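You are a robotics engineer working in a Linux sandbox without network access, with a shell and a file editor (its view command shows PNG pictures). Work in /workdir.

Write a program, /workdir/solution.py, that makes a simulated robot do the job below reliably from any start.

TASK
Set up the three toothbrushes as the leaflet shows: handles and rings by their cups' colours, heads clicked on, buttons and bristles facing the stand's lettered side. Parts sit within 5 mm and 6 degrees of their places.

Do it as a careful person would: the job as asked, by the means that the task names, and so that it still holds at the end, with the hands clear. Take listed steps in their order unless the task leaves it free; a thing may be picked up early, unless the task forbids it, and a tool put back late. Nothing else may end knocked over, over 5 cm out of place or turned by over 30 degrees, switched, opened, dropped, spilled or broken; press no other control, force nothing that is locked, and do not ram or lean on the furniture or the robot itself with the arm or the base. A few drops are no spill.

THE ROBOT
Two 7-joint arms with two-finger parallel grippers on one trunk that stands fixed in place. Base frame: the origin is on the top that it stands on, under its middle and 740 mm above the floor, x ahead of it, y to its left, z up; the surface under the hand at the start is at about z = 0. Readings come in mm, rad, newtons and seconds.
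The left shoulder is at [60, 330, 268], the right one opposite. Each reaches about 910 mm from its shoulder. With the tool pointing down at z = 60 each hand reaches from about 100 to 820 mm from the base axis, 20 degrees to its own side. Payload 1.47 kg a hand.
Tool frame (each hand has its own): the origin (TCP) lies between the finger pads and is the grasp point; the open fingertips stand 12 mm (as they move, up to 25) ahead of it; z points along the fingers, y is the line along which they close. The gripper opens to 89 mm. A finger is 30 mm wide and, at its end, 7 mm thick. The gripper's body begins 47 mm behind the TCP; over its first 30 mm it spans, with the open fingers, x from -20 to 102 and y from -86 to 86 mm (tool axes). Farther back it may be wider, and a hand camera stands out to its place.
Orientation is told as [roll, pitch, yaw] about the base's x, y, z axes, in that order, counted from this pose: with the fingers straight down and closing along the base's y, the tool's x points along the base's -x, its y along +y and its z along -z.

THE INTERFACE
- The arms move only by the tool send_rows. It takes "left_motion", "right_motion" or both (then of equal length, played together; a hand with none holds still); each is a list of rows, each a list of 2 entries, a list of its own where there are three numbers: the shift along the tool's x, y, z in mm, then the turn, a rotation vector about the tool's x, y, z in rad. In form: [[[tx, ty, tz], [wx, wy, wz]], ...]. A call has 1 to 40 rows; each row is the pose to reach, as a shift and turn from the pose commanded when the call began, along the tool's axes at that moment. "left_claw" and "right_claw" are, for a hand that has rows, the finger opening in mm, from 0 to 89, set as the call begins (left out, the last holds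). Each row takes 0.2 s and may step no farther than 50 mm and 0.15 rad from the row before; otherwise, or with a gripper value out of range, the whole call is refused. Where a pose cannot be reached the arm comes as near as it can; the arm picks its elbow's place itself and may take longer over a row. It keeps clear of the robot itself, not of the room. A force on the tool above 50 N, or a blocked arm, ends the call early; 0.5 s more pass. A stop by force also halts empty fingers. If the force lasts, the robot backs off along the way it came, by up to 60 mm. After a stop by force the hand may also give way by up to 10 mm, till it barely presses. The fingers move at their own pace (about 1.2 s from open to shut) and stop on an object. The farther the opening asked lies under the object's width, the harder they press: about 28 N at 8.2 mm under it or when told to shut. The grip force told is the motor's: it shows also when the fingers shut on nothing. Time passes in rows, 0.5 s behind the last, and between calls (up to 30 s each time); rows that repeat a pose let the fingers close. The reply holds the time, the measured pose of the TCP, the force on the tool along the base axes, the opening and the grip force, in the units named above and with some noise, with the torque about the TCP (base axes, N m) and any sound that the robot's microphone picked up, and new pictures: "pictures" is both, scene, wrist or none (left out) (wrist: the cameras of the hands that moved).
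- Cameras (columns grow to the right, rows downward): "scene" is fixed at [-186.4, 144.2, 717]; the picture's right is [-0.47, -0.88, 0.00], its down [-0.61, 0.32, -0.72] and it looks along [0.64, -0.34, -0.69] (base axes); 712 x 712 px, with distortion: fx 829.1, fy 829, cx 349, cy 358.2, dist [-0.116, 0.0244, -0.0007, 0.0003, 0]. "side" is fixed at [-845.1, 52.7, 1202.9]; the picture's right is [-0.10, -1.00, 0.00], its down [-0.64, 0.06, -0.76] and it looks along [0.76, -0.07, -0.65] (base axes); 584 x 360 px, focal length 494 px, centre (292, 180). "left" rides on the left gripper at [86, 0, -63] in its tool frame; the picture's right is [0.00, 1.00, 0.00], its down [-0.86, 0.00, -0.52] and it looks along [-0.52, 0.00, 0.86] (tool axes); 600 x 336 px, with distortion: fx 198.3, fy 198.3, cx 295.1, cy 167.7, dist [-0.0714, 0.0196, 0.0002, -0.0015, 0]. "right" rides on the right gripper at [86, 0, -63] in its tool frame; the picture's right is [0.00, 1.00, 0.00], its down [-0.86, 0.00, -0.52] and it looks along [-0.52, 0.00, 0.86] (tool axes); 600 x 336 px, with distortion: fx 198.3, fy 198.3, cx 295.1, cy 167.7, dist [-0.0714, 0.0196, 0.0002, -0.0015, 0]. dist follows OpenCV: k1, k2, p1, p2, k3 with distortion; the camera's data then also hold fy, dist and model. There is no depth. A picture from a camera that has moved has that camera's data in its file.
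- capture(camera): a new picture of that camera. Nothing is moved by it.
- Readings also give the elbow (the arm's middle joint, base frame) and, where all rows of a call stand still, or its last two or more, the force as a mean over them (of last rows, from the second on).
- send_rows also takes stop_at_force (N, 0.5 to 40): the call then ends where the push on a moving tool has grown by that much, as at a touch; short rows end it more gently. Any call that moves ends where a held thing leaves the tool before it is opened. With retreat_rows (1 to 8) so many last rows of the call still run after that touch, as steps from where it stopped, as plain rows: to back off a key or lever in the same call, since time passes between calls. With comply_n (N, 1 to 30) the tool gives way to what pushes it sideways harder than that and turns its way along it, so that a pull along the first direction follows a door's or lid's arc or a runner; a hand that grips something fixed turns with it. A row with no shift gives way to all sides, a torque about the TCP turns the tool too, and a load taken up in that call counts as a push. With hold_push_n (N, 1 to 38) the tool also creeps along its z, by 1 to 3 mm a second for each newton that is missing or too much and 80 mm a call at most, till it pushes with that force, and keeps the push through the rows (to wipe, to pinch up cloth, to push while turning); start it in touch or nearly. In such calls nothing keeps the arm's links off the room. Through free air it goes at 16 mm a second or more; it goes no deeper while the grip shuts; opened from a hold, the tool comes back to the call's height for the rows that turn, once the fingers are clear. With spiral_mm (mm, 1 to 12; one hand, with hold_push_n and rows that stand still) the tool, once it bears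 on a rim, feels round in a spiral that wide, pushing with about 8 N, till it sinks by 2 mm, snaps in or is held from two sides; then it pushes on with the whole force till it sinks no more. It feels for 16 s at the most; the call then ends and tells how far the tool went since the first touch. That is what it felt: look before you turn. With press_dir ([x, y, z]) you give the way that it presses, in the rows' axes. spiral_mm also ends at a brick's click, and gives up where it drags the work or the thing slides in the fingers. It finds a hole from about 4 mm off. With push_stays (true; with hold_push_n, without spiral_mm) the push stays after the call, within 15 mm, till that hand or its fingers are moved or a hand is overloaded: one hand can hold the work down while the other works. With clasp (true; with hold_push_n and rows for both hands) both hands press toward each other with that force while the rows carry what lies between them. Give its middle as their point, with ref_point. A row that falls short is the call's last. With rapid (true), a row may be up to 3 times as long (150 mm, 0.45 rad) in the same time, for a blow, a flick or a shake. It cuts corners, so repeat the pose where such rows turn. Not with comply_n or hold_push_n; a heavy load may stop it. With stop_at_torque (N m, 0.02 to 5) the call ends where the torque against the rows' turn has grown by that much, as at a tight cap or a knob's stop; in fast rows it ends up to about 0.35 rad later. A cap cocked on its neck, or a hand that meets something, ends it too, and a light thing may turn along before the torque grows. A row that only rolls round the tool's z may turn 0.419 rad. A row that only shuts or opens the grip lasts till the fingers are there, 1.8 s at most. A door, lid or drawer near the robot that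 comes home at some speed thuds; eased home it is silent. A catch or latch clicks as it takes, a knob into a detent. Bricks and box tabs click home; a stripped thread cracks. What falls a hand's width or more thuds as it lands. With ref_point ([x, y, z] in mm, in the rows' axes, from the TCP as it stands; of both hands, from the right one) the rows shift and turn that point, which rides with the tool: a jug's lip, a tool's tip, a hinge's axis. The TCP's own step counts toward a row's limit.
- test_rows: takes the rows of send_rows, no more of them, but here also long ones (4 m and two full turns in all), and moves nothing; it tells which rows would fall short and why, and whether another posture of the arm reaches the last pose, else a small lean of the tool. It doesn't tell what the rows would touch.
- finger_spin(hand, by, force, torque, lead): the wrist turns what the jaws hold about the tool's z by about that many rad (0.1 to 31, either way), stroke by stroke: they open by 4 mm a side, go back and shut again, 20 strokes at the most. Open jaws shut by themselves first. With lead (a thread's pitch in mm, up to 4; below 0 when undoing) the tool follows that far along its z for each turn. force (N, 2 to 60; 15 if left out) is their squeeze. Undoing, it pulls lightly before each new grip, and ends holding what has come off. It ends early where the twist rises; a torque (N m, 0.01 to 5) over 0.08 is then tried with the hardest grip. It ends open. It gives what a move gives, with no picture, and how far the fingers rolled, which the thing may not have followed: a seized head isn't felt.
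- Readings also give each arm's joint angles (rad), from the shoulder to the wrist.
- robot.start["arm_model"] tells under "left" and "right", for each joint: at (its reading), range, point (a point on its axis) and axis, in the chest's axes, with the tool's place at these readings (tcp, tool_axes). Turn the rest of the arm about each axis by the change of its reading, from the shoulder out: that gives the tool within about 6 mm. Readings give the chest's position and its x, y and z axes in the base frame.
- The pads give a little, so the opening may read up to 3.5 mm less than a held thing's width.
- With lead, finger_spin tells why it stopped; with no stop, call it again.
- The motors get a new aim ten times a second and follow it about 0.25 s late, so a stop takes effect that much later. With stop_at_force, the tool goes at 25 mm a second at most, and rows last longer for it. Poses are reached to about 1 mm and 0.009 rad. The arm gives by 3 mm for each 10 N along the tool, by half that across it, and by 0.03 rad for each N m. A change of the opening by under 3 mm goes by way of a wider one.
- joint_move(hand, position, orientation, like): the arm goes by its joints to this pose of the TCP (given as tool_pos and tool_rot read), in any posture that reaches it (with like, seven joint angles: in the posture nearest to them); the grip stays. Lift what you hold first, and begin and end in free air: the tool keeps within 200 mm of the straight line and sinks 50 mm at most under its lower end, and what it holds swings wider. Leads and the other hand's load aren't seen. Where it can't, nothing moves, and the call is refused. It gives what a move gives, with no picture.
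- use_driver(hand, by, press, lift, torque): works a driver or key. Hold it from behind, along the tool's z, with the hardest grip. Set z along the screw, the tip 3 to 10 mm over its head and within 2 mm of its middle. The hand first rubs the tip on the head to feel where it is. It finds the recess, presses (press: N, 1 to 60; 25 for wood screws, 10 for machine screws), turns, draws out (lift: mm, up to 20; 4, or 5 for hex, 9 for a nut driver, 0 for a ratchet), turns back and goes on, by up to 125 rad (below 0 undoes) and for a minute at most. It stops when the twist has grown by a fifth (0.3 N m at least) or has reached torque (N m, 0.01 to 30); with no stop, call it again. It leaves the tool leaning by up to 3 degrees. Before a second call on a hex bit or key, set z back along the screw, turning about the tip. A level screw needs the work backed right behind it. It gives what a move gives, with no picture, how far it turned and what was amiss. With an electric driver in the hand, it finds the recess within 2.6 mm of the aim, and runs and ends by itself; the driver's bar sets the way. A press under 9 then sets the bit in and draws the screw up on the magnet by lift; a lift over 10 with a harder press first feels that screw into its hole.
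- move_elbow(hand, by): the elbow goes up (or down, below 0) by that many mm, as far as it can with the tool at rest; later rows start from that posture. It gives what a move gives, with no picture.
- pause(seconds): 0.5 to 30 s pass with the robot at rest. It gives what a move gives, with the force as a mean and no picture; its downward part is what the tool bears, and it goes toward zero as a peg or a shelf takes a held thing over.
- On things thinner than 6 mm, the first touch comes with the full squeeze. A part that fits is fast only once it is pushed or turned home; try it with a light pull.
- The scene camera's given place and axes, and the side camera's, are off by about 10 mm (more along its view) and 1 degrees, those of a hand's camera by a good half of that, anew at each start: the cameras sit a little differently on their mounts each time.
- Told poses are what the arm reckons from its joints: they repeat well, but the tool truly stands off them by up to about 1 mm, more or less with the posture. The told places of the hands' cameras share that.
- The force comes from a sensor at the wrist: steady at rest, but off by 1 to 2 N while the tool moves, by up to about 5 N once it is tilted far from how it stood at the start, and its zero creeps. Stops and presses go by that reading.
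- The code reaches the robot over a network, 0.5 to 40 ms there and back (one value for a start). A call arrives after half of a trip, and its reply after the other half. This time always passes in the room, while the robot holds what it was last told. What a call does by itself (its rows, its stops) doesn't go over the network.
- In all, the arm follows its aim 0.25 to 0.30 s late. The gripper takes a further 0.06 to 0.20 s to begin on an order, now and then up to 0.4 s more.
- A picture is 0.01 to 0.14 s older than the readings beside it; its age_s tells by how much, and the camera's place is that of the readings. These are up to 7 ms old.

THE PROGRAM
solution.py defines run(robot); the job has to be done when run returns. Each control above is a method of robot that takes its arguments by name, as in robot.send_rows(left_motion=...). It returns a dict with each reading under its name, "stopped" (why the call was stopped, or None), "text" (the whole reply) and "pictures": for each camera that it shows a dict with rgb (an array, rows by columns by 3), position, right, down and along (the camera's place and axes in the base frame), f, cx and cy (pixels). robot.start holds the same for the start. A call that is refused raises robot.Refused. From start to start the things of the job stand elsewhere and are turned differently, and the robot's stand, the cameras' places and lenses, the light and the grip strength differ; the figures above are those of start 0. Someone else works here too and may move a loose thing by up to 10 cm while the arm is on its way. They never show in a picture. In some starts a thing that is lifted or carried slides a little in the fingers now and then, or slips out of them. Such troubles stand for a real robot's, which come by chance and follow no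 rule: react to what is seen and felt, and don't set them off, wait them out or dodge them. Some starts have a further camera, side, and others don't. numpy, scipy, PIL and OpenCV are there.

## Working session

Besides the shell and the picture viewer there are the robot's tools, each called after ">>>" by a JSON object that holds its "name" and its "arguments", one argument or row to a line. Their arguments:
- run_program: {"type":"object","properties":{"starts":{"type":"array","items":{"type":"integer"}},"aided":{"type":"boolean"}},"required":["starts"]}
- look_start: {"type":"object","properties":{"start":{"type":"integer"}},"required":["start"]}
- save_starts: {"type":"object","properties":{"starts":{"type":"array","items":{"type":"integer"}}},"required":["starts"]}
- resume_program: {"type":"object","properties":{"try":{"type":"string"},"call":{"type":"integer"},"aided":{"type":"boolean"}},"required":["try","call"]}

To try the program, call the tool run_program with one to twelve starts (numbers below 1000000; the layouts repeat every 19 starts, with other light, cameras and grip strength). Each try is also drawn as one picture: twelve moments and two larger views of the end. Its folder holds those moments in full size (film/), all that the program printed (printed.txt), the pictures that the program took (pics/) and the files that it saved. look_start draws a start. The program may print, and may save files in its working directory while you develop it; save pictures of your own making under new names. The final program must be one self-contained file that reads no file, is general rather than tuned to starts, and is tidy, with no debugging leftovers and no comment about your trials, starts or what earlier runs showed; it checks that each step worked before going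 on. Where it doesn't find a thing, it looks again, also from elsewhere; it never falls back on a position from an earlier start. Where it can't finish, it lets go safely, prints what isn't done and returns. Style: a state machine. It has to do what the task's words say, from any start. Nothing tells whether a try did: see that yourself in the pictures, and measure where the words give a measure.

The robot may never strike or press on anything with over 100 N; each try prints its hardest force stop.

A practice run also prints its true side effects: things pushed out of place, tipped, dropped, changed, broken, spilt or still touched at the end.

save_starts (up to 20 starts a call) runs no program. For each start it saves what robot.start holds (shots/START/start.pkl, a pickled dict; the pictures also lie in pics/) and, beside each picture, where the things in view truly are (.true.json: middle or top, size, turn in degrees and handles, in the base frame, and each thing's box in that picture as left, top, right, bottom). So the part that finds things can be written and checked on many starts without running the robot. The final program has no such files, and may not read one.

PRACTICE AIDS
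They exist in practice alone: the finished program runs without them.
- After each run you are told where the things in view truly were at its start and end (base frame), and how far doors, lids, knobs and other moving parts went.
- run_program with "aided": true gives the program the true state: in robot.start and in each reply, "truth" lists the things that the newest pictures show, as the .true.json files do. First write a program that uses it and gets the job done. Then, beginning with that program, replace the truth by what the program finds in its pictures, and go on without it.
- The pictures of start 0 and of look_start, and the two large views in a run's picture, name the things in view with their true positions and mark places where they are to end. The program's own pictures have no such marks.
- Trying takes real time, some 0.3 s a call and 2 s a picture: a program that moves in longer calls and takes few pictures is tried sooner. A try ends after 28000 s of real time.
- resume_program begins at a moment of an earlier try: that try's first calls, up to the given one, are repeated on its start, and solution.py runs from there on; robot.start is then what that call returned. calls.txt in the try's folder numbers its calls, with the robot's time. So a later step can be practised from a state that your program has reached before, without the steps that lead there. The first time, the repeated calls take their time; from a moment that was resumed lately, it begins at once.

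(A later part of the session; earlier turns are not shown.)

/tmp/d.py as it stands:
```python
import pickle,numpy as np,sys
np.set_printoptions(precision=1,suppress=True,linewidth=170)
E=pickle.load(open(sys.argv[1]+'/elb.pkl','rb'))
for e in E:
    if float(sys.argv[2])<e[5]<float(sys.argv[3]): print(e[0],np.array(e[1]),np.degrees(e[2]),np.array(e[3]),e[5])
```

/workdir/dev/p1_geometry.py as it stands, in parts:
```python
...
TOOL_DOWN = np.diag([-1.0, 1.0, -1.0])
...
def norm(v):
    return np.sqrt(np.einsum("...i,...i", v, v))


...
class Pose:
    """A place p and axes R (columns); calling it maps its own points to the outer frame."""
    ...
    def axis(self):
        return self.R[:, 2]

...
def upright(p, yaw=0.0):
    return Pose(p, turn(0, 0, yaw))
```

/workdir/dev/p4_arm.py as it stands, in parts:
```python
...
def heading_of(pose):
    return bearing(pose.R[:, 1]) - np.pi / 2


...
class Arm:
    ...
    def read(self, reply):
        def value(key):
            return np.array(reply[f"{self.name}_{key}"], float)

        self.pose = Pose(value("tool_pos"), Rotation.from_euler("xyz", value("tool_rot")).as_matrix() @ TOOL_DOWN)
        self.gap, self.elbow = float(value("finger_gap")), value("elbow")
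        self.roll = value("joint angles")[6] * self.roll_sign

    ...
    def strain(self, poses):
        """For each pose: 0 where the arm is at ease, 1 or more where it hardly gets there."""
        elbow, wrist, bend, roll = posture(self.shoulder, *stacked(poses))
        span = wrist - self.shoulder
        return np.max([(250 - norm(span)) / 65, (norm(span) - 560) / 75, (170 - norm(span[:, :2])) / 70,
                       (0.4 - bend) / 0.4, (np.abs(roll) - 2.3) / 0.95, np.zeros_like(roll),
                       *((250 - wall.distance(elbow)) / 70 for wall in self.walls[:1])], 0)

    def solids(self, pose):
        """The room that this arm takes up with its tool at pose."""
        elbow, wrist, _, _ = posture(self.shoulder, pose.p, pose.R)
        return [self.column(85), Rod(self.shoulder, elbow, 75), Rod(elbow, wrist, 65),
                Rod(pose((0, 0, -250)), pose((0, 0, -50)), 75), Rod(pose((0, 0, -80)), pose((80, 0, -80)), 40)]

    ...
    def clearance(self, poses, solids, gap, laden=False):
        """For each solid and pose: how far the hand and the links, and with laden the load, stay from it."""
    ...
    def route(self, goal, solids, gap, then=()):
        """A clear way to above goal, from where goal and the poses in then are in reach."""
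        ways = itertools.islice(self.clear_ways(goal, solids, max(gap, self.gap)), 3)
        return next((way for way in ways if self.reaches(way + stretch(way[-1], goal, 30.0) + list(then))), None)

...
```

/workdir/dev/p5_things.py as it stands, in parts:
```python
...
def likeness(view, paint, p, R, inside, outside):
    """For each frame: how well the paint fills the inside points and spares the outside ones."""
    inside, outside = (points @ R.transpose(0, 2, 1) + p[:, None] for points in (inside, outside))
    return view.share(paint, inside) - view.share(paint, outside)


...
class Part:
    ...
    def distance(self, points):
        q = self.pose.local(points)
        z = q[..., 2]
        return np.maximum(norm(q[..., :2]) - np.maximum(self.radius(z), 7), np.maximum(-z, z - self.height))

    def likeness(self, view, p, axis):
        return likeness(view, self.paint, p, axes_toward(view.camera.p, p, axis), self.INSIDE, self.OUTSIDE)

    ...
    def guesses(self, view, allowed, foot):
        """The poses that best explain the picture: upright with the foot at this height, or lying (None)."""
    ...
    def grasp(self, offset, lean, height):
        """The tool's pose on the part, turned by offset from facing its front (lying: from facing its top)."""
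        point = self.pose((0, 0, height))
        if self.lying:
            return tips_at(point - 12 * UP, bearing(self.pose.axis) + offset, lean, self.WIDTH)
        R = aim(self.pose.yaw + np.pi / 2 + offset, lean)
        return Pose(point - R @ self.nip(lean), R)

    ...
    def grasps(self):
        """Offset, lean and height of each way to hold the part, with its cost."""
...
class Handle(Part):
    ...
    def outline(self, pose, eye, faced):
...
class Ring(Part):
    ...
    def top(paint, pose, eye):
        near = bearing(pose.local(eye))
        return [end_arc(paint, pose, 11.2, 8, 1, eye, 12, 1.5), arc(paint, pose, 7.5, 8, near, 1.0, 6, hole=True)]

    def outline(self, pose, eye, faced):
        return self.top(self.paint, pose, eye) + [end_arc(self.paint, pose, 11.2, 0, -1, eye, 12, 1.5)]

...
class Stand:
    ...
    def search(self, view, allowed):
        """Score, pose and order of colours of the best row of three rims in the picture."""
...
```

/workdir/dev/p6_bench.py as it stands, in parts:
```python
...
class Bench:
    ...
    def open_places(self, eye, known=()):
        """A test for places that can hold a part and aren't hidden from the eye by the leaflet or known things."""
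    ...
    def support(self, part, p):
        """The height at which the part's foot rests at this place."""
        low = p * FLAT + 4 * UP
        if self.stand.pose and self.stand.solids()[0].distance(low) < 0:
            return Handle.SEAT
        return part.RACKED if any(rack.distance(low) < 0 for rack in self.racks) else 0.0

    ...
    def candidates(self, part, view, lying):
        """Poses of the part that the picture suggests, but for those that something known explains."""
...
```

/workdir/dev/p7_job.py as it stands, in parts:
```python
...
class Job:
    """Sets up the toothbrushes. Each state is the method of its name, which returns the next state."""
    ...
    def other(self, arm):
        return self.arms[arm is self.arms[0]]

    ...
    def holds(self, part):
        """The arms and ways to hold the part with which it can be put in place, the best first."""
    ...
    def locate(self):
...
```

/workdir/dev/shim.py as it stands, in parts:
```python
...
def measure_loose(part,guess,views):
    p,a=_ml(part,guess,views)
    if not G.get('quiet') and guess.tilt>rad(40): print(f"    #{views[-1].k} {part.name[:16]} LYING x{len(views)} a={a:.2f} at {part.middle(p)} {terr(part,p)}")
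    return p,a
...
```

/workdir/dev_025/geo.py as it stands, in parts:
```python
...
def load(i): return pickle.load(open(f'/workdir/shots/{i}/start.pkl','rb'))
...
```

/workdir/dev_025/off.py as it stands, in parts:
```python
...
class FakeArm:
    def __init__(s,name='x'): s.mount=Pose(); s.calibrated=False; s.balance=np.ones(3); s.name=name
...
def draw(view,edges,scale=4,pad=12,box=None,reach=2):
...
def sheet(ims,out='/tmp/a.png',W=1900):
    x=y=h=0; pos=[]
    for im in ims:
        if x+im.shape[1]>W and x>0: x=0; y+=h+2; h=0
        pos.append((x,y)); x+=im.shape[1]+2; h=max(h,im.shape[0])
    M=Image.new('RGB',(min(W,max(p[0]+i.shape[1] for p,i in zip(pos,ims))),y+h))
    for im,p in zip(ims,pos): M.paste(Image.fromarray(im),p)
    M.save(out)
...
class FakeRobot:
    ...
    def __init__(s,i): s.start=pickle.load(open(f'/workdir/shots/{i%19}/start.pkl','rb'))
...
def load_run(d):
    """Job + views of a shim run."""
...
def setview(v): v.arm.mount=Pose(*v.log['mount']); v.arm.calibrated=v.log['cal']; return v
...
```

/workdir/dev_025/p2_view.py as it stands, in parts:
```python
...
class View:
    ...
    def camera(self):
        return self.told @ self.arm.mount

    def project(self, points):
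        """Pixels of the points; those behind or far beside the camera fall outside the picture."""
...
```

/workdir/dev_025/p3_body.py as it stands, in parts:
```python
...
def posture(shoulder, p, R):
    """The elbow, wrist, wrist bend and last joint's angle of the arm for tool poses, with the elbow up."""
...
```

```bash
cd /workdir; for s in 34 40; do echo "== $s"; grep -v '^\.\.\.\.' runs/032_start$s/printed.txt | cut -c1-170 | grep -n -B14 -m1 'no hand can get' ; done
```

```text
== 34
176-[881s/1112] place teal ring
177-    #71 teal ring GRIPPED a=0.29 d=[ 0.  -0.8 -0.1] err [ 1.6 -0.3 -0.4] tilt 0.1/0
178-    grip [0. 0. 0.] [0. 0. 0.] err [ 1.6  0.5 -0.3] tilt 0.3/0
179-    #71 teal handle IN_CUP+ a=0.99 d=[ 0.1 -0.  -0.1] err [-0.3  0.3 -0.2] yaw -0.7 tilt 0.4/0
180-    push True [ 0.6 -0.5  0.1] gap 22.4
181-[904s/1141] inspect teal ring
182-    #72 teal handle IN_CUP+ a=0.79 d=[-0.1  0.  -0. ] err [ 0.3  0.6 -0.2] yaw -0.1 tilt 0.5/0
183-    seated True left askew [0.5] 0.0
184-[907s/1146] locate head for the yellow handle
185-    #73 head for the yel STANDING a=0.92 d=[2.5 0.3 0. ] err [ 0.3  0.1 -0.5] yaw -15.0 tilt 0.2/0
186-    #73 head for the yel STANDING+ a=0.90 d=[ 0.  -0.1  0. ] err [ 0.6 -0.1 -0.5] yaw 1.9 tilt 0.3/0
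187-[915s/1154] pick head for the yellow handle
188-    hover left None down roll 2.52 unreachable 0
189-[915s/1155] nudge head for the yellow handle
190:nudge (head for the yellow handle): no hand can get at it
== 40
143-[613s/821] place teal ring
144-    #57 teal ring GRIPPED a=0.58 d=[-0.2 -1.3  0.4] err [-0.6 -1.5  0.3] tilt 0.6/180
145-    grip [0. 0. 0.] [0. 0. 0.] err [-0.4 -0.2 -0.1] tilt 0.1/180
146-    #57 teal handle IN_CUP+ a=0.94 d=[ 0.1 -0.1 -0. ] err [ 0.1 -0.9 -0.1] yaw 0.7 tilt 0.4/0
147-    push True [ 0.   0.2 -0. ] gap 22.4
148-[637s/857] inspect teal ring
149-    #58 teal handle IN_CUP+ a=0.81 d=[ 0.1 -0.1 -0. ] err [ 0.  -0.9 -0.1] yaw 0.0 tilt 0.6/0
150-    seated True right askew [-0.6] 0.0
151-[661s/880] locate head for the yellow handle
152-    #59 head for the yel STANDING a=0.97 d=[1.6 0.8 0. ] err [-0.1 -0.3 -0.4] yaw -15.0 tilt 0.1/0
153-    #59 head for the yel STANDING+ a=0.97 d=[0. 0. 0.] err [ 0.3 -0.4 -0.4] yaw 0.3 tilt 0.2/0
154-[670s/890] pick head for the yellow handle
155-    hover right None down roll 2.36 unreachable 0
156-[670s/891] nudge head for the yellow handle
157:nudge (head for the yellow handle): no hand can get at it
```

```bash
cd /workdir; cat > /tmp/snap.py <<'EOF'
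exec(open('/workdir/dev/t15.py').read())
import time
def unplain(o,seen):
    if isinstance(o,dict) and '__c' in o:
        if id(o) not in seen:
            c=globals()[o['__c']]; x=seen[id(o)]=c.__new__(c)
            if issubclass(c,Part): x.__init__(o['colour'])
            vars(x).update({a:unplain(b,seen) for a,b in o.items() if a!='__c'})
        return seen[id(o)]
    if isinstance(o,(list,tuple)): return type(o)(unplain(x,seen) for x in o)
    if isinstance(o,dict): return {a:unplain(b,seen) for a,b in o.items()}
    return o
def snap(d,t):
    J,V=load_run(d); E=pickle.load(open(d+'/elb.pkl','rb'))
    ts,S=[s for s in pickle.load(open(d+'/snaps.pkl','rb')) if s[0]<=t][-1]; S=unplain(S,{})
    fx=J.bench.fixtures; J.bench=S['bench']; J.bench.fixtures=fx; J.part=S['part']
    for a,dd in zip(J.arms,S['arms']):
        vars(a).update(dd)
        if a.name==S['arm']: J.arm=a
        e=[e for e in E if e[0]==a.name and e[5]<=t][-1]
        a.pose=a.command=Pose(e[1],Rotation.from_euler('xyz',e[2]).as_matrix()@TOOL_DOWN); a.roll=e[4][6]*a.roll_sign; a.gap=52; a.elbow=np.array(e[3])
    return J,V
EOF
cat dev/off.py | head -60
```

```text
import sys, json, glob, pickle, os
from PIL import Image
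_here=os.path.dirname(__file__)
for _f in sorted(glob.glob(_here+'/p[0-9]_*.py')): exec(open(_f).read(),globals())
if 'finger_boxes' not in globals(): exec(open(_here+'/tmp_fing.py').read(),globals())
NOM=Pose([86,0,-63.2],np.column_stack([[0,1,0],[-.8559,0,-.5171],[-.5171,0,.8559]]))
class FakeArm:
    def __init__(s,name='x'): s.mount=Pose(); s.calibrated=False; s.balance=np.ones(3); s.name=name
def rawview(path,arm,gap):
    c=json.load(open(path+'.json')); c['rgb']=cv2.imread(path+'.png')[:,:,::-1].copy()
    arm.pose=Pose(c['position'],np.column_stack([c[k] for k in ('right','down','along')]))@NOM.inverse(); arm.gap=gap
    v=View(c,arm); v.path=path; return v
def draw(view,edges,scale=4,pad=12,box=None,reach=2):
    px=view.project(np.concatenate([e.points for e in edges])) if edges else np.zeros((0,2))
    if box is None:
        ok=(px>0).all(1)&(px<np.array([600,336])).all(1); q=px[ok] if ok.any() else np.array([[300,168.]])
        lo=np.maximum(q.min(0)-pad,0).astype(int); hi=np.minimum(q.max(0)+pad,np.array([600,336])).astype(int)
    else: lo=np.array(box[:2]); hi=np.array(box[2:])
    im=cv2.resize(np.clip(view.rgb[lo[1]:hi[1],lo[0]:hi[0]],0,255).astype(np.uint8),None,fx=scale,fy=scale,interpolation=cv2.INTER_CUBIC)
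    if edges:
        t,n,w=find_edges(view,edges,reach)
        for p,q,ww in zip(px,t,w):
            good=ww>0 and norm(p-q)<.9
            cv2.circle(im,tuple(np.round(((p-lo+.5)*scale-.5)*4).astype(int)),5,(0,255,0) if good else ((0,0,255) if np.isnan(ww) else (255,0,0)),-1,cv2.LINE_AA,2)
    return im
def sheet(ims,out='/tmp/a.png',W=1900):
    x=y=h=0; pos=[]
    for im in ims:
        if x+im.shape[1]>W and x>0: x=0; y+=h+2; h=0
        pos.append((x,y)); x+=im.shape[1]+2; h=max(h,im.shape[0])
    M=Image.new('RGB',(min(W,max(p[0]+i.shape[1] for p,i in zip(pos,ims))),y+h))
    for im,p in zip(ims,pos): M.paste(Image.fromarray(im),p)
    M.save(out)
np.set_printoptions(precision=2,suppress=True,linewidth=170)

def survey_views(d):
    arms={n:FakeArm(n) for n in ('left','right')}
    P=[f[:-4] for f in sorted(glob.glob(d+'/pics/*.png')) if '000_' not in f]
    return [rawview(p,arms[p.split('_')[-1]],88.8) for p in P]
def truth(i):
    T={}
    for f in glob.glob(f'/workdir/shots/{i%19}/pics/*.true.json'):
        for t in json.load(open(f))['things']: T[(t['name'],tuple(t['centre']))]=t
    return list(T.values())

class FakeRobot:
    class Refused(Exception): pass
    def __init__(s,i): s.start=pickle.load(open(f'/workdir/shots/{i%19}/start.pkl','rb'))
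    def test_rows(s,**k): return {'text':'every row is in reach'}
def load_run(d):
    """Job + views of a shim run."""
    i=int(d.rstrip('/').split('start')[-1]); J=Job(FakeRobot(i)); L=pickle.load(open(d+'/log.pkl','rb'))
    P=[f[:-4] for f in sorted(glob.glob(d+'/pics/*.png'),key=lambda f:int(os.path.basename(f).split('_')[0])) if not os.path.basename(f).startswith('000_')]
    arms={a.name:a for a in J.arms}; V=[]
    for p,l in zip(P,L):
        a=arms[l['arm']]; c=json.load(open(p+'.json')); c['rgb']=cv2.imread(p+'.png')[:,:,::-1].copy()
        a.pose=a.command=Pose(*l['tool']); a.gap=l['gap']; a.mount=Pose(*l['mount']); a.calibrated=l['cal']
        v=View(c,a); v.log=l; v.path=p; v.k=len(V); V.append(v)
    return J,V
def restore(J,v):
```

```bash
cd /workdir; cat > /tmp/e.py <<'EOF'
exec(open('/tmp/snap.py').read())
for d,t in (('runs/032_start34',916),('runs/032_start40',671)):
    J,V=snap(d,t); p=J.part=J.bench.heads['yellow']; print(d,p.pose.p,np.degrees(p.pose.yaw),p.measured, [ (h.pose.p.round().tolist()) for h in J.bench.heads.values() if h.pose])
    print('racks',[(r.offsets[[2,-1]]) for r in J.bench.racks])
    ways,pen=zip(*p.grasps()); poses=[p.grasp(*w) for w in ways]
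    for arm in J.arms:
        S=J.solids(arm,[p],parked=True); c=arm.clearance(poses,S,p.OPENING)
        print(arm.name,'strain',arm.strain(poses)); print('  room',c.min(0)); print('  which',[ (int(i)-1,type(S[i-1]).__name__,getattr(S[i-1],'name','')[:12]) for i in set(c.argmin(0))],len(S))
    for J.setting_down in (False,True): print(len(J.holds(p)))
EOF
python3 /tmp/e.py
```

```text
runs/032_start34 [442.41 -55.12  11.99] -90.00431073587988 False [[442.0, -55.0, 12.0], [443.0, -115.0, 12.0], [445.0, 6.0, 12.0]]
racks [array([24., 13.]), array([24.,  0.])]
left strain [0.06 0.21 0.   0.3  0.   0.39 0.   0.   0.   0.   0.   0.   0.   0.39]
  room [  2.52   1.51   1.41   1.47   1.6    2.69   3.     2.52   1.41  -5.68   1.6  -20.39   3.   -35.84]
  which [(23, 'Head', 'head for the'), (10, 'Block', '')] 30
right strain [0.23 0.38 0.   0.46 0.26 0.5  0.1  0.   0.   0.   0.26 0.   0.1  0.  ]
  room [  2.52   1.51   1.41   1.47   1.6    2.69   3.     2.52   1.41  -5.68   1.6  -20.39   3.   -35.84]
  which [(23, 'Head', 'head for the'), (10, 'Block', '')] 30
9
10
runs/032_start40 [ 635.35 -291.12   12.06] -45.00496603905663 False [[635.0, -291.0, 12.0], [678.0, -334.0, 12.0], [594.0, -249.0, 12.0]]
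racks [array([24.,  0.]), array([24., 13.])]
left strain [2.83 2.82 2.87 2.85 2.95 2.91 3.06 2.83 2.87 2.82 2.95 2.85 3.06 2.91]
  room [ 2.    1.4   1.09  1.12  1.51  2.15  2.74  2.    1.09  1.4   1.51  1.12  2.74 -9.43]
  which [(24, 'Head', 'head for the'), (10, 'Block', ''), (19, 'Handle', 'teal handle')] 30
right strain [0.13 0.26 0.   0.36 0.   0.91 0.   0.   0.   0.   0.   0.36 0.   0.91]
  room [ 2.    1.4   1.09  1.12  1.51  2.15  3.12  2.    1.09  1.4   1.51  1.12  3.12 -9.43]
  which [(24, 'Head', 'head for the'), (10, 'Block', '')] 30
2
3
```

```bash
cd /workdir; cat > /tmp/e.py <<'EOF'
import pickle,numpy as np,collections,glob,re
np.set_printoptions(precision=0,suppress=True,linewidth=200)
for d in sorted(glob.glob('runs/032_start*')):
    W=pickle.load(open(d+'/why.pkl','rb'))
    c=collections.Counter((w[0],round(w[1]),re.sub(r'[-\d\.]+','#',w[2])[-110:]) for w in W)
    print(d,len(W))
    for k,n in c.most_common(3): print('    ',n,k)
E=pickle.load(open('runs/032_start43/elb.pkl','rb'))
for n in ('left','right'):
    for e in [e for e in E if e[0]==n][-6:]: print(n,round(e[5]),np.array(e[1]),np.degrees(e[2]),np.array(e[3]))
EOF
python3 /tmp/e.py; grep -v '^\.\.\.\.' runs/032_start43/printed.txt | cut -c1-150 | tail -32
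```

```text
runs/032_start34 6
     3 ('left', 484, ': the arm would meet the other arm; short by # mm and # rad; another posture of the arm reaches the last pose)')
     3 ('left', 495, ': the arm would meet the other arm; short by # mm and # rad; another posture of the arm reaches the last pose)')
runs/032_start35 1011
     978 ('right', 712, ': the arm would meet the other arm; short by # mm and # rad; another posture of the arm reaches the last pose)')
     21 ('right', 700, ': the arm would meet the other arm; short by # mm and # rad; another posture of the arm reaches the last pose)')
     6 ('right', 862, ': the arm would meet the other arm; short by # mm and # rad; another posture of the arm reaches the last pose)')
runs/032_start36 0
runs/032_start37 6
     3 ('right', 213, ': the arm would meet the other arm; short by # mm and # rad; another posture of the arm reaches the last pose)')
     3 ('right', 223, ': the arm would meet the other arm; short by # mm and # rad; another posture of the arm reaches the last pose)')
runs/032_start38 39
     18 ('left', 528, ': the arm would meet the other arm; short by # mm and # rad; another posture of the arm reaches the last pose)')
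     18 ('left', 530, ': the arm would meet the other arm; short by # mm and # rad; another posture of the arm reaches the last pose)')
     3 ('left', 485, ': the arm would meet the other arm; short by # mm and # rad; another posture of the arm reaches the last pose)')
runs/032_start39 8
     4 ('right', 455, ': the arm would meet the other arm; short by # mm and # rad; another posture of the arm reaches the last pose)')
     4 ('right', 473, ': the arm would meet the other arm; short by # mm and # rad; another posture of the arm reaches the last pose)')
runs/032_start40 9
     9 ('left', 369, ': the arm would meet the other arm; short by # mm and # rad; another posture of the arm reaches the last pose)')
runs/032_start41 51
     13 ('right', 628, ': the arm would meet the other arm; short by # mm and # rad; another posture of the arm reaches the last pose)')
     13 ('right', 739, ': the arm would meet the other arm; short by # mm and # rad; another posture of the arm reaches the last pose)')
     8 ('right', 628, "he arm would meet the robot's body; short by # mm and # rad; another posture of the arm reaches the last pose)")
runs/032_start42 7
     6 ('right', 564, ': the arm would meet the other arm; short by # mm and # rad; another posture of the arm reaches the last pose)')
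     1 ('left', 699, ': the arm would meet the other arm; short by # mm and # rad; another posture of the arm reaches the last pose)')
runs/032_start43 14529
     946 ('left', 1223, ': the arm would meet the other arm; short by # mm and # rad; another posture of the arm reaches the last pose)')
     903 ('left', 1090, ': the arm would meet the other arm; short by # mm and # rad; another posture of the arm reaches the last pose)')
     901 ('left', 879, ': the arm would meet the other arm; short by # mm and # rad; another posture of the arm reaches the last pose)')
runs/032_start44 33
     21 ('left', 496, ': the arm would meet the other arm; short by # mm and # rad; another posture of the arm reaches the last pose)')
     9 ('left', 398, ': the arm would meet the other arm; short by # mm and # rad; another posture of the arm reaches the last pose)')
     3 ('left', 606, ': the arm would meet the other arm; short by # mm and # rad; another posture of the arm reaches the last pose)')
runs/032_start48 25
     6 ('left', 708, 'ar posture reaches the last pose from here; it does with the tool turned by [#, #, #] rad about the base axes)')
     3 ('left', 521, 'ar posture reaches the last pose from here; it does with the tool turned by [#, #, #] rad about the base axes)')
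     3 ('left', 629, 'ar posture reaches the last pose from here; it does with the tool turned by [#, #, #] rad about the base axes)')
left 1188 [ 205. -261.   94.] [ 0. 12. 85.] [ 53. 137. 494.]
left 1192 [ 251. -261.  140.] [ 0. 12. 85.] [ 67. 143. 500.]
left 1194 [ 204. -258.   91.] [ 0. 30. 65.] [ 88. 155. 507.]
left 1195 [ 205. -258.   91.] [ 0. 30. 65.] [ 88. 156. 508.]
left 1200 [ 205. -262.   94.] [-0. 12. 85.] [ 71. 142. 498.]
left 1223 [ 205. -262.   94.] [-0. 12. 85.] [ 71. 142. 498.]
right 79 [284. -96. 280.] [ -0.   0. 112.] [ -69. -337.  536.]
right 81 [284. -96. 280.] [ -0.   0. 112.] [ -50. -363.  543.]
right 105 [ 246. -393.  300.] [ -1.  -0. 145.] [-160. -443.  434.]
right 107 [ 242. -435.  300.] [  0.   0. 150.] [-164. -336.  465.]
right 270 [ 220. -465.  300.] [  0.  -0. 140.] [-158. -289.  466.]
right 696 [ 225. -616.  300.] [  0.   0. 120.] [ -58. -295.  539.]
[1057s/12202] locate pink ring
    #80 pink ring STANDING a=0.90 d=[-0.3  0.7  0. ] err [-0.6  0.6  0.2] tilt 0.3/0
[1061s/12207] pick pink ring
    cannot carry left
    cannot carry left
    hover right None down roll 0.17 unreachable 1807
[1090s/14220] nudge pink ring
    strokes 94 [('left', [176.0, -245.0, 2.0], [74.0, -31.0, 0.0])]
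nudge (pink ring): no hand can get at it
[1090s/14496] recover pink ring
[1126s/14503] locate pink ring
    #81 pink ring STANDING a=0.90 d=[-0.5 -0.3  0. ] err [-1.1  0.4  0.2] tilt 0.3/0
[1130s/14507] pick pink ring
    cannot carry left
    cannot carry left
    hover right None down roll 0.17 unreachable 1815
[1158s/16146] nudge pink ring
    strokes 94 [('left', [175.0, -245.0, 2.0], [74.0, -31.0, 0.0])]
nudge (pink ring): no hand can get at it
[1158s/16437] recover pink ring
[1192s/16444] locate pink ring
    #82 pink ring STANDING a=0.90 d=[ 0.5 -0.3  0. ] err [-0.5  0.   0.2] tilt 0.4/0
[1195s/16449] pick pink ring
    cannot carry left
    cannot carry left
    hover right None down roll 0.17 unreachable 1811
[1223s/18310] nudge pink ring
    strokes 94 [('left', [176.0, -246.0, 2.0], [74.0, -31.0, 0.0])]
nudge (pink ring): no hand can get at it
[1223s/18659] finish pink ring
Not done: pink ring, teal ring, head for the yellow handle, head for the pink handle, head for the teal handle.
pictures 83 troubles 16 done 4 drops 1 tests 14668 14529 17260 real 18718
```

```bash
cd /workdir; cat > /tmp/e.py <<'EOF'
exec(open('/tmp/snap.py').read())
import re,collections
seen=set(); out=[]
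for d in sorted(glob.glob('runs/032_start*'))+sorted(glob.glob('runs/025_start*')):
    W=pickle.load(open(d+'/why.pkl','rb')); E=pickle.load(open(d+'/elb.pkl','rb'))
    J=Job(FakeRobot(int(d.split('start')[-1]))); A={a.name:a for a in J.arms}
    cnt=collections.Counter()
    for name,t,txt,poses in W:
        if 'other arm' not in txt: continue
        cnt[name,round(t)]+=1
        if cnt[name,round(t)]>2: continue
        arm=A[name]; o=J.other(arm)
        es=[e for e in E if e[0]==o.name and e[5]<=t]
        if not es: continue
        e=es[-1]; o.pose=Pose(e[1],Rotation.from_euler('xyz',e[2]).as_matrix()@TOOL_DOWN)
        P=[Pose(*p) for p in poses]; every=-(-len(P)//40); P=P[::-every][::-1]
        m=re.search(r'rows? (\d+)',txt); k=int(m.group(1))-1
        c=arm.clearance(P,o.solids(o.pose),52)[1:]
        el=posture(arm.shoulder,P[k].p,P[k].R)[0]; oe=posture(o.shoulder,o.pose.p,o.pose.R)[0]
        key=(d,name,tuple((P[k].p/30).round()))
        if key in seen: continue
        seen.add(key)
        print(d[5:8],d[-2:],name[0],round(t),'row',k+1,'/',len(P),P[k].p.round(),'clr',c[:,k].round(),'oth',o.pose.p.round(),'elb stray',round(norm(oe-e[3])))
EOF
python3 /tmp/e.py | awk 'NR%2==1' | head -60; python3 -c "
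import pickle;W=pickle.load(open('/workdir/runs/032_start43/why.pkl','rb'));print(W[-1][2]);print(W[-500][2])"
```

```text
032 34 l 484 row 27 / 31 [ 423. -238.  271.] clr [ 14.  24.  97. 100. 135.] oth [ 221. -465.  300.] elb stray 61
032 35 r 594 row 23 / 25 [234. 296. 151.] clr [ 25.  37. 162. 242. 285.] oth [173. 641. 300.] elb stray 24
032 35 r 700 row 16 / 24 [126. 141. 317.] clr [ 71.  40.  57. 297. 332.] oth [313. 542. 300.] elb stray 1
032 35 r 712 row 5 / 20 [125. 142. 219.] clr [ 51.  55. 100. 286. 322.] oth [313. 542. 300.] elb stray 1
032 35 r 862 row 19 / 22 [224. 198. 270.] clr [ 50.  41.  80. 245. 281.] oth [272. 583. 299.] elb stray 7
032 37 r 213 row 24 / 28 [288.  14. 217.] clr [ 39.  47. 118. 164. 202.] oth [313. 423. 300.] elb stray 79
032 39 r 455 row 20 / 24 [330. 176. 154.] clr [ 39.  30. 132. 163. 204.] oth [221. 465. 300.] elb stray 51
032 40 l 369 row 15 / 20 [ 200. -183.  240.] clr [ 17.  25.  90. 229. 265.] oth [ 312. -542.  299.] elb stray 47
032 41 r 591 row 21 / 29 [ 86. 186. 317.] clr [ 27.  20.  76. 172. 218.] oth [385. 387. 299.] elb stray 82
032 41 r 691 row 19 / 26 [ 74. 182. 300.] clr [ 25.  23.  83. 182. 226.] oth [384. 387. 300.] elb stray 1
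032 42 r 564 row 20 / 29 [184. 233. 300.] clr [ 48.  34.  44. 264. 299.] oth [ 60. 600. 301.] elb stray 37
032 42 l 699 row 22 / 27 [ 292. -174.  140.] clr [ 30.  26. 124. 132. 174.] oth [ 242. -434.  300.] elb stray 45
032 43 l 702 row 33 / 38 [ 205. -258.  204.] clr [ 38.  33.  62. 213. 249.] oth [ 225. -616.  300.] elb stray 86
032 43 l 778 row 2 / 12 [ 205. -261.  144.] clr [ 12.  28. 110. 211. 256.] oth [ 225. -616.  300.] elb stray 86
032 43 l 992 row 6 / 28 [ 205. -258.  266.] clr [ 35.  40. 113. 209. 245.] oth [ 225. -616.  300.] elb stray 86
032 44 l 398 row 11 / 19 [ 119. -211.  300.] clr [ 23.  20.  51. 205. 240.] oth [ 233. -537.  300.] elb stray 10
032 44 l 496 row 18 / 23 [ 116. -166.  300.] clr [ 50.  23.  83. 201. 236.] oth [ 294. -466.  300.] elb stray 57
032 48 l 521 row 13 / 14 [ 235. -190.   59.] clr [ 22.  28. 159. 168. 211.] oth [ 242. -436.  299.] elb stray 352
032 48 l 808 row 28 / 30 [ 66. -60. 182.] clr [ 12.  22.  85.  83. 129.] oth [ 242. -435.  300.] elb stray 380
025 23 r 294 row 14 / 18 [213. 362. 214.] clr [ 16.  29. 101. 141. 184.] oth [172. 640. 300.] elb stray 171
025 23 r 697 row 21 / 32 [152. 198. 300.] clr [ 36.  17.  54. 277. 311.] oth [224. 615. 300.] elb stray 101
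025 27 r 289 row 10 / 22 [195. 171. 300.] clr [ 62.  11.  47. 334. 370.] oth [ 60. 660. 301.] elb stray 47
025 27 r 377 row 15 / 22 [149. 182. 270.] clr [ 23.  24.  41. 215. 250.] oth [313. 542. 300.] elb stray 74
025 31 l 289 row 24 / 32 [ 181. -231.  300.] clr [ 32.  14.  56. 204. 243.] oth [ 273. -584.  300.] elb stray 114
025 33 r 406 row 17 / 21 [207. 232. 272.] clr [ 69.  56.  64. 209. 245.] oth [272. 582. 300.] elb stray 29
left hand would fall short: row 1, 2, 3, 4, 5, 6, 7, 8, 9, 10, 11, 12 (row 1: the arm would meet the other arm; short by 41.0 mm and 0.0 rad; another posture of the arm reaches the last pose)
left hand would fall short: row 1, 2, 3, 4, 5, 6, 7 (row 1: the arm would meet the other arm; short by 41.0 mm and 0.0 rad; another posture of the arm reaches the last pose)
```

```bash
cd /workdir; grep -v '^\.\.\.\.' runs/032_start39/printed.txt | cut -c1-150 | grep -n -B12 -A6 -m1 'no hand can look'; python3 /tmp/d.py runs/032_start39 430 480 | tail -14
```

```text
81-    #39 pink handle LYING x1 a=0.84 at [363.7 157.8  34.7] err [-7.3  3.8  7.7] yaw -2.2 tilt 108.5/107
82-    #40 pink handle LYING x2 a=0.78 at [369.4 154.1  28.1] err [-1.6  0.1  1.1] yaw -3.1 tilt 106.1/107
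83-[429s/582] pick pink handle
84-    hover right ([0.0, -55.0], 62.0) down roll 2.29 unreachable 4
85-    #41 pink handle LYING x3 a=0.73 at [369.5 153.7  28.2] err [-1.5 -0.3  1.2] yaw -3.0 tilt 106.1/107
86-    #42 pink handle LYING x3 a=0.75 at [369.6 153.9  28.1] err [-1.4 -0.1  1.1] yaw -3.2 tilt 106.0/107
87-    #43 pink handle LYING x3 a=0.70 at [369.3 153.8  28.4] err [-1.7 -0.2  1.4] yaw -3.1 tilt 106.2/107
88-[473s/638] place pink handle
89-    #44 pink handle GRIPPED a=1.00 d=[2.3 0.2 0.7] err [-0.8 -1.2  0.5] yaw 8.2 tilt 0.6/0
90-    grip [-1.9 -0.9  1.2] [-0.4  0.5  0. ] err [-0.8 -1.2  0.5] yaw 8.2 tilt 0.6/0
91-    push True [0.4 0.7 0.3] gap 26.4
92-[504s/691] locate pink handle
93:locate (pink handle): no hand can look at it
94-[509s/823] recover pink handle
95-[547s/850] search pink handle
96-    find [45, 46, 47] [331.2 168.6  16.9] err [ 32.2 -31.4 -66.1] yaw 116.5 tilt 114.2/0
97-[567s/873] locate pink handle
98-    #48 pink handle LYING x1 a=0.47 at [332.6 172.4  13.8] err [ 33.6 -27.6 -69.2] yaw 114.5 tilt 91.2/0
99-    #49 pink handle LYING x1 a=0.05 at [330.7 172.3  13.7] err [ -40.3 -170.7    1.7] yaw -163.2 tilt 89.5/91
right [353.3  49.9 299.6] [  0.3  45.1 162.8] [  57.  -291.8  562.9] 451.7
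right [377.5 155.1 206.4] [  -0.2   54.9 -170.2] [ 135. -243.  543.] 453.8
right [378.3 155.3 114. ] [  -0.2   54.9 -170.2] [ 176.1 -204.8  512. ] 454.9
right [378.6 155.5 113.1] [  -0.1   54.8 -170.2] [ 176.9 -205.   512. ] 458.1
right [432.6 165.2 113. ] [  -0.1   54.8 -170.2] [ 197.9 -200.8  497.9] 460.1
right [432.3 165.2 113.1] [  -0.1   54.8 -170.2] [ 197.9 -200.8  497.9] 460.9
right [328.1 146.4 113.6] [   0.5   55.3 -169.3] [ 155.9 -207.1  522.2] 463.1
right [328.5 146.5 113.5] [   0.5   55.2 -169.4] [ 155.9 -207.1  522.2] 463.9
right [378.1 155.3 114. ] [  -0.2   55.1 -170.1] [ 174.  -205.   513.2] 465.9
right [377.2 155.4  48.7] [  -0.2   55.2 -170. ] [ 199.1 -174.8  480.9] 469.2
right [377.2 155.5  48.8] [  -0.3   55.2 -170. ] [ 199.1 -174.8  480.9] 471.8
right [377.9 155.3  63.6] [  -0.3   55.2 -170.1] [ 194.  -181.9  488.7] 472.9
right [370.  158.4 189.7] [   0.    47.3 -155. ] [ 131.  -257.9  548.1] 476.8
right [352.  165.6 190.1] [  -0.3   25.9 -115.2] [ 176.  -289.9  539.1] 478.9
```

```bash
cd /workdir; cat > /tmp/e.py <<'EOF'
exec(open('/tmp/snap.py').read())
J,V=snap('runs/032_start39',505); p=J.part; print(p.name,p.pose.p,p.pose.tilt,[(q.name,q.pose.p.round().tolist()) for q in J.bench.parts if q.pose])
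for a in J.arms: print(a.name,a.pose.p,np.degrees(heading_of(a.pose)),np.degrees(a.pose.tilt),a.roll,a.elbow)
arm=J.arm; S=J.solids(arm); c=arm.clearance([arm.pose],S,52)[:,0]; k=np.argsort(c)[:4]; print([(int(i)-1,round(c[i]),type(S[i-1]).__name__,getattr(S[i-1],'name','')) for i in k],arm.strain([arm.pose]))
n=[0]
def tr(self,arm,goal,gap=None,then=()):
    t=time.time(); w=arm.route(goal,self.solids(arm),gap or arm.gap,then); n[0]+=1
    print('travel',arm.name,goal.p.round(),round(np.degrees(heading_of(goal))),round(180-np.degrees(goal.tilt)),bool(w),round(time.time()-t,2))
    if n[0]>30: raise SystemExit
    return bool(w)
Job.travel=tr
J.locate()
EOF
python3 /tmp/e.py 2>&1 | tail -40
```

```text
pink handle [300. 200.   0.] 0.0 [('yellow handle', [413.0, -132.0, 8.0]), ('pink handle', [300.0, 200.0, 0.0]), ('teal handle', [447.0, 239.0, 5.0]), ('yellow ring', [361.0, 86.0, 0.0]), ('pink ring', [303.0, -242.0, -0.0]), ('teal ring', [264.0, -73.0, 0.0]), ('head for the yellow handle', [445.0, -295.0, 12.0]), ('head for the pink handle', [444.0, -355.0, 12.0]), ('head for the teal handle', [444.0, -415.0, 12.0])]
left [220.6 464.8 299.8] -25.21100242144618 179.66591143436247 -1.868 [-67.  158.2 475. ]
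right [283.4 191.  134.4] 29.249452677376226 129.40497865505958 -0.981 [ 143.  -225.   533.8]
[(18, 13, 'Handle', 'pink handle'), (5, 56, 'Rod', ''), (7, 86, 'Block', ''), (26, 86, 'Rod', '')] [0.]
travel left [234. 537. 300.] -15 0 True 0.01
travel right [300. 200. 195.] -150 0 True 0.04
Traceback (most recent call last):
  File "/tmp/e.py", line 12, in <module>
    J.locate()
    ~~~~~~~~^^
  File "<string>", line 400, in locate
  File "<string>", line 169, in sight
  File "<string>", line 160, in glances
  File "<string>", line 191, in look
  File "<string>", line 119, in send
  File "<string>", line 101, in call
AttributeError: 'FakeRobot' object has no attribute 'send_rows'. Did you mean: 'test_rows'?
```

```bash
cd /workdir; python3 /tmp/d.py runs/032_start39 498 512 | tail -8; grep -v '^\.\.\.\.' runs/032_start39/printed.txt | cut -c1-150 | head -92 | grep '!\|): '; cat > /tmp/e.py <<'EOF'
exec(open('/tmp/snap.py').read())
J,V=snap('runs/032_start39',505); p=J.part
n=[0]
def tr(self,arm,goal,gap=None,then=()):
    t=time.time(); w=arm.route(goal,self.solids(arm),gap or arm.gap,then); n[0]+=1
    print('travel',arm.name,goal.p.round(),round(np.degrees(heading_of(goal))),round(180-np.degrees(goal.tilt)),bool(w),round(time.time()-t,2))
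    if w: arm.pose=arm.command=goal
    if n[0]>10 or w and arm.name=='right': raise SystemExit
    return bool(w)
Job.travel=tr
J.locate()
EOF
python3 /tmp/e.py 2>&1 | tail -12
```

```text
right [283.7 191.7  69.4] [  0.7 -50.6  28.7] [ 175.1 -191.9  505.1] 499.7
right [283.  190.6  69.5] [  0.6 -50.6  28.8] [ 173.9 -191.9  506. ] 500.7
right [283.  190.7  69.5] [  0.6 -50.6  28.8] [ 173.9 -191.9  506. ] 502.6
right [283.4 191.  134.4] [  0.6 -50.6  28.8] [ 143.  -225.   533.8] 504.3
left [ 97.7 566.1 345.8] [ 0.3 -0.2 16.9] [ -1.2 160.1 504.9] 507.3
left [-12.4 527.4 300.9] [ 0.2 -0.1 44.5] [ 34.8 111.  467.9] 509.0
      ! 158.1 heard: thud
carry (yellow handle): something fell
carry (pink handle): dropped on purpose
travel left [234. 537. 300.] -15 0 True 0.01
travel right [300. 200. 195.] -150 0 False 0.12
travel right [300. 200. 195.] -150 15 False 0.16
travel right [300. 200. 195.] -130 0 False 0.14
travel right [300. 200. 195.] -170 0 True 0.03
```

```bash
cd /workdir; grep -v '^\.\.\.\.' runs/032_start43/printed.txt | cut -c1-160 | sed -n 1,9p;  grep -v '^\.\.\.\.' runs/032_start43/printed.txt | cut -c1-160 | grep -n -m1 -A48 'locate teal handle'
```

```text
[0s/0] survey 
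[30s/41] calibrate 
    mount left [-3.4 -2.3 12.3] [-0.1  0.2  0.2]
    mount right [ 4.9  0.6 -0.8] [0.3 0.1 0.1]
    stand [ 286.6 -102.2    0. ] 16.4 ('pink', 'yellow', 'teal')
    parts [175, 99, 5] [127, 151, 5] [501, -37, 0] [212, 36, 0] [205, -259, 0] [128, -167, 0] [452, -177, 12] [538, -262, 12] [495, -220, 12]
[81s/189] locate yellow handle
    #14 yellow handle STANDING a=0.92 d=[-0.6  0.5  0. ] err [-1.6  0.1  0.1] yaw 25.0 tilt 0.6/0
    #14 yellow handle STANDING+ a=0.94 d=[-0.7  0.4  0. ] err [-1.8  0.3  0.2] yaw 3.2 tilt 0.9/0
48:[274s/417] locate teal handle
49-    #27 teal handle STANDING a=0.49 d=[-11.2  -5.8   0.2] err [ 412.3 -239.3   -4.8] yaw -9.5 tilt 0.8/0
50-    #28 teal handle STANDING a=0.34 d=[-15.6  -9.6   0.3] err [ 408.2 -243.4   -4.8] yaw -9.5 tilt 0.7/0
51-    #29 teal handle STANDING a=0.33 d=[-16.4  -9.3   0.3] err [ 407.5 -243.2   -4.7] yaw -9.5 tilt 0.7/0
52-    find [27, 28, 29] False
53-[283s/432] search teal handle
54-    find [30, 31, 32] [-16.8 279.7  10.1] err [-94.8  81.7 -77.9] yaw 84.4 tilt 125.2/0
55-[298s/453] locate teal handle
56-locate (teal handle): no hand can look at it
57-[298s/453] recover teal handle
58-[306s/460] search teal handle
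59-    find [33, 34, 35] [-32.3 293.6   2.6] err [-110.3   95.6  -85.4] yaw 80.8 tilt 130.8/0
60-[320s/479] locate teal handle
61-locate (teal handle): no hand can look at it
62-[320s/479] recover teal handle
63-[328s/487] search teal handle
64-    find [36, 37, 38] [  5.  260.7  13.8] err [-73.   62.7 -74.2] yaw 83.3 tilt 91.3/0
65-[342s/506] locate teal handle
66-locate (teal handle): no hand can look at it
67-[342s/507] recover teal handle
68-[350s/515] search teal handle
69-    find [39, 40, 41] [-66.7 323.9   4.2] err [-144.7  125.9  -83.8] yaw 81.8 tilt 122.2/0
70-[364s/531] locate teal handle
71-locate (teal handle): no hand can look at it
72-[364s/532] recover teal handle
73-[373s/540] search teal handle
74-    find [42, 43, 44] [-29.2 290.2   3.4] err [-107.2   92.2  -84.6] yaw 86.0 tilt 128.2/0
75-[387s/558] locate teal handle
76-locate (teal handle): no hand can look at it
77-[387s/558] recover teal handle
78-[395s/566] search teal handle
79-    find [45, 46, 47] [-30.  291.3   5.3] err [-108.    93.3  -82.7] yaw 87.0 tilt 134.2/0
80-[409s/585] locate teal handle
81-locate (teal handle): no hand can look at it
82-[409s/585] recover teal handle
83-[417s/593] search teal handle
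84-    find [48, 49, 50] [ 27.7 241.   13.7] err [-50.3  43.  -74.3] yaw 84.2 tilt 92.5/0
85-[431s/612] locate teal handle
86-    #51 teal handle LYING x1 a=0.40 at [ 39.5 240.9  13.7] err [-38.5  42.9 -74.3] yaw 76.4 tilt 89.7/0
87-    #52 teal handle LYING x1 a=0.76 at [ 64.  217.1  68.8] err [-14.   19.1 -19.2] yaw 73.9 tilt 135.5/0
88-    #53 teal handle LYING x2 a=0.46 at [ 67.6 211.2  77.4] err [-10.4  13.2 -10.6] yaw 75.5 tilt 153.0/0
89-    #54 teal handle LYING x2 a=0.43 at [ 68.1 210.5  77.9] err [ -9.9  12.5 -10.1] yaw 75.6 tilt 154.0/0
90-    #55 teal handle LYING x2 a=0.53 at [ 76.9 197.2  78. ] err [ -1.1  -0.8 -10. ] yaw -104.5 tilt 1.7/0
91-    find [53, 54, 55] [ 73.  199.6  87.7] err [-5.   1.6 -0.3] yaw -10.0 tilt 0.3/0
92-[455s/649] locate teal handle
93-    #56 teal handle STANDING a=0.88 d=[ 3.3 -0.7 -0.1] err [-1.6  0.8 -0.3] yaw -10.1 tilt 0.4/0
94-    #56 teal handle STANDING+ a=0.85 d=[-0.1  0.4 -0. ] err [-1.6  1.1 -0.4] yaw 3.3 tilt 0.5/0
95-[462s/659] pick teal handle
96-    hover left ([-90.0, -36.0], 130.0)  roll 2.65 unreachable 0
```

```bash
cd /workdir; cat > /tmp/e.py <<'EOF'
exec(open('/tmp/snap.py').read())
J,V=snap('runs/032_start43',300); p=J.bench.handles['teal']; b=J.bench; p.pose=None; p.decoys=[]
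T=upright((78,198,5)); print('support',b.support(p,T.p),[r.distance(T.p).round() for r in b.racks],'top',b.top.distance(T.p))
ims=[]
for k in list(range(0,14))+list(range(30,39)):
    v=setview(V[k]); px=v.project(T(np.array([[0,0,100.]])))[0]
    if not (0<px[0]<600 and 0<px[1]<336): continue
    others=[o for o in b.parts if o.pose and o is not p]
    al=b.open_places(v.camera.p,others+b.stand.solids()[1:])
    print(k,px.round(),'like',p.likeness(v,T.p[None],T.axis[None]),'allowed',al(T(np.array([[0,0,105.]]))),'cands',[c.p.round().tolist() for c in b.candidates(p,v,False)],'raw',[(f,c.p.round().tolist()) for f in (5.,) for c in p.guesses(v,al,f)], 'meas',measure_loose(p,T,[v])[1].round(2))
    ims.append(draw(v,p.outline(T,v.camera.p,False),3,25))
sheet(ims)
EOF
python3 /tmp/e.py 2>&1 | tail -22
```

```text
support 5.0 [np.float64(-5.0), np.float64(501.0)] top -339.41125496954294
1 [329. 275.] like [0.64] allowed [ True] cands [[510.0, -45.0, 0.0], [1.0, 240.0, 0.0], [57.0, 208.0, 5.0], [33.0, 220.0, 5.0], [79.0, 196.0, 5.0]] raw [(5.0, [511.0, -45.0, 5.0]), (5.0, [57.0, 208.0, 5.0]), (5.0, [33.0, 220.0, 5.0]), (5.0, [10.0, 235.0, 5.0]), (5.0, [79.0, 196.0, 5.0])] meas 0.69
3 [594. 228.] like [nan] allowed [ True] cands [] raw [] meas 0.68
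4 [124. 289.] like [nan] allowed [ True] cands [] raw [] meas 0.0
13 [333. 281.] like [0.52] allowed [ True] cands [[39.0, 260.0, 0.0], [75.0, 213.0, 5.0], [60.0, 236.0, 5.0], [89.0, 191.0, 5.0], [45.0, 256.0, 5.0]] raw [(5.0, [75.0, 213.0, 5.0]), (5.0, [60.0, 236.0, 5.0]), (5.0, [89.0, 191.0, 5.0]), (5.0, [45.0, 256.0, 5.0]), (5.0, [361.0, -97.0, 5.0])] meas 0.63
31 [325. 317.] like [nan] allowed [ True] cands [[137.0, 141.0, 5.0]] raw [(5.0, [137.0, 141.0, 5.0])] meas 0.95
34 [324. 316.] like [nan] allowed [ True] cands [[139.0, 144.0, 5.0]] raw [(5.0, [139.0, 144.0, 5.0])] meas 0.96
37 [326. 315.] like [nan] allowed [ True] cands [[134.0, 145.0, 5.0]] raw [(5.0, [134.0, 145.0, 5.0])] meas 0.92
```

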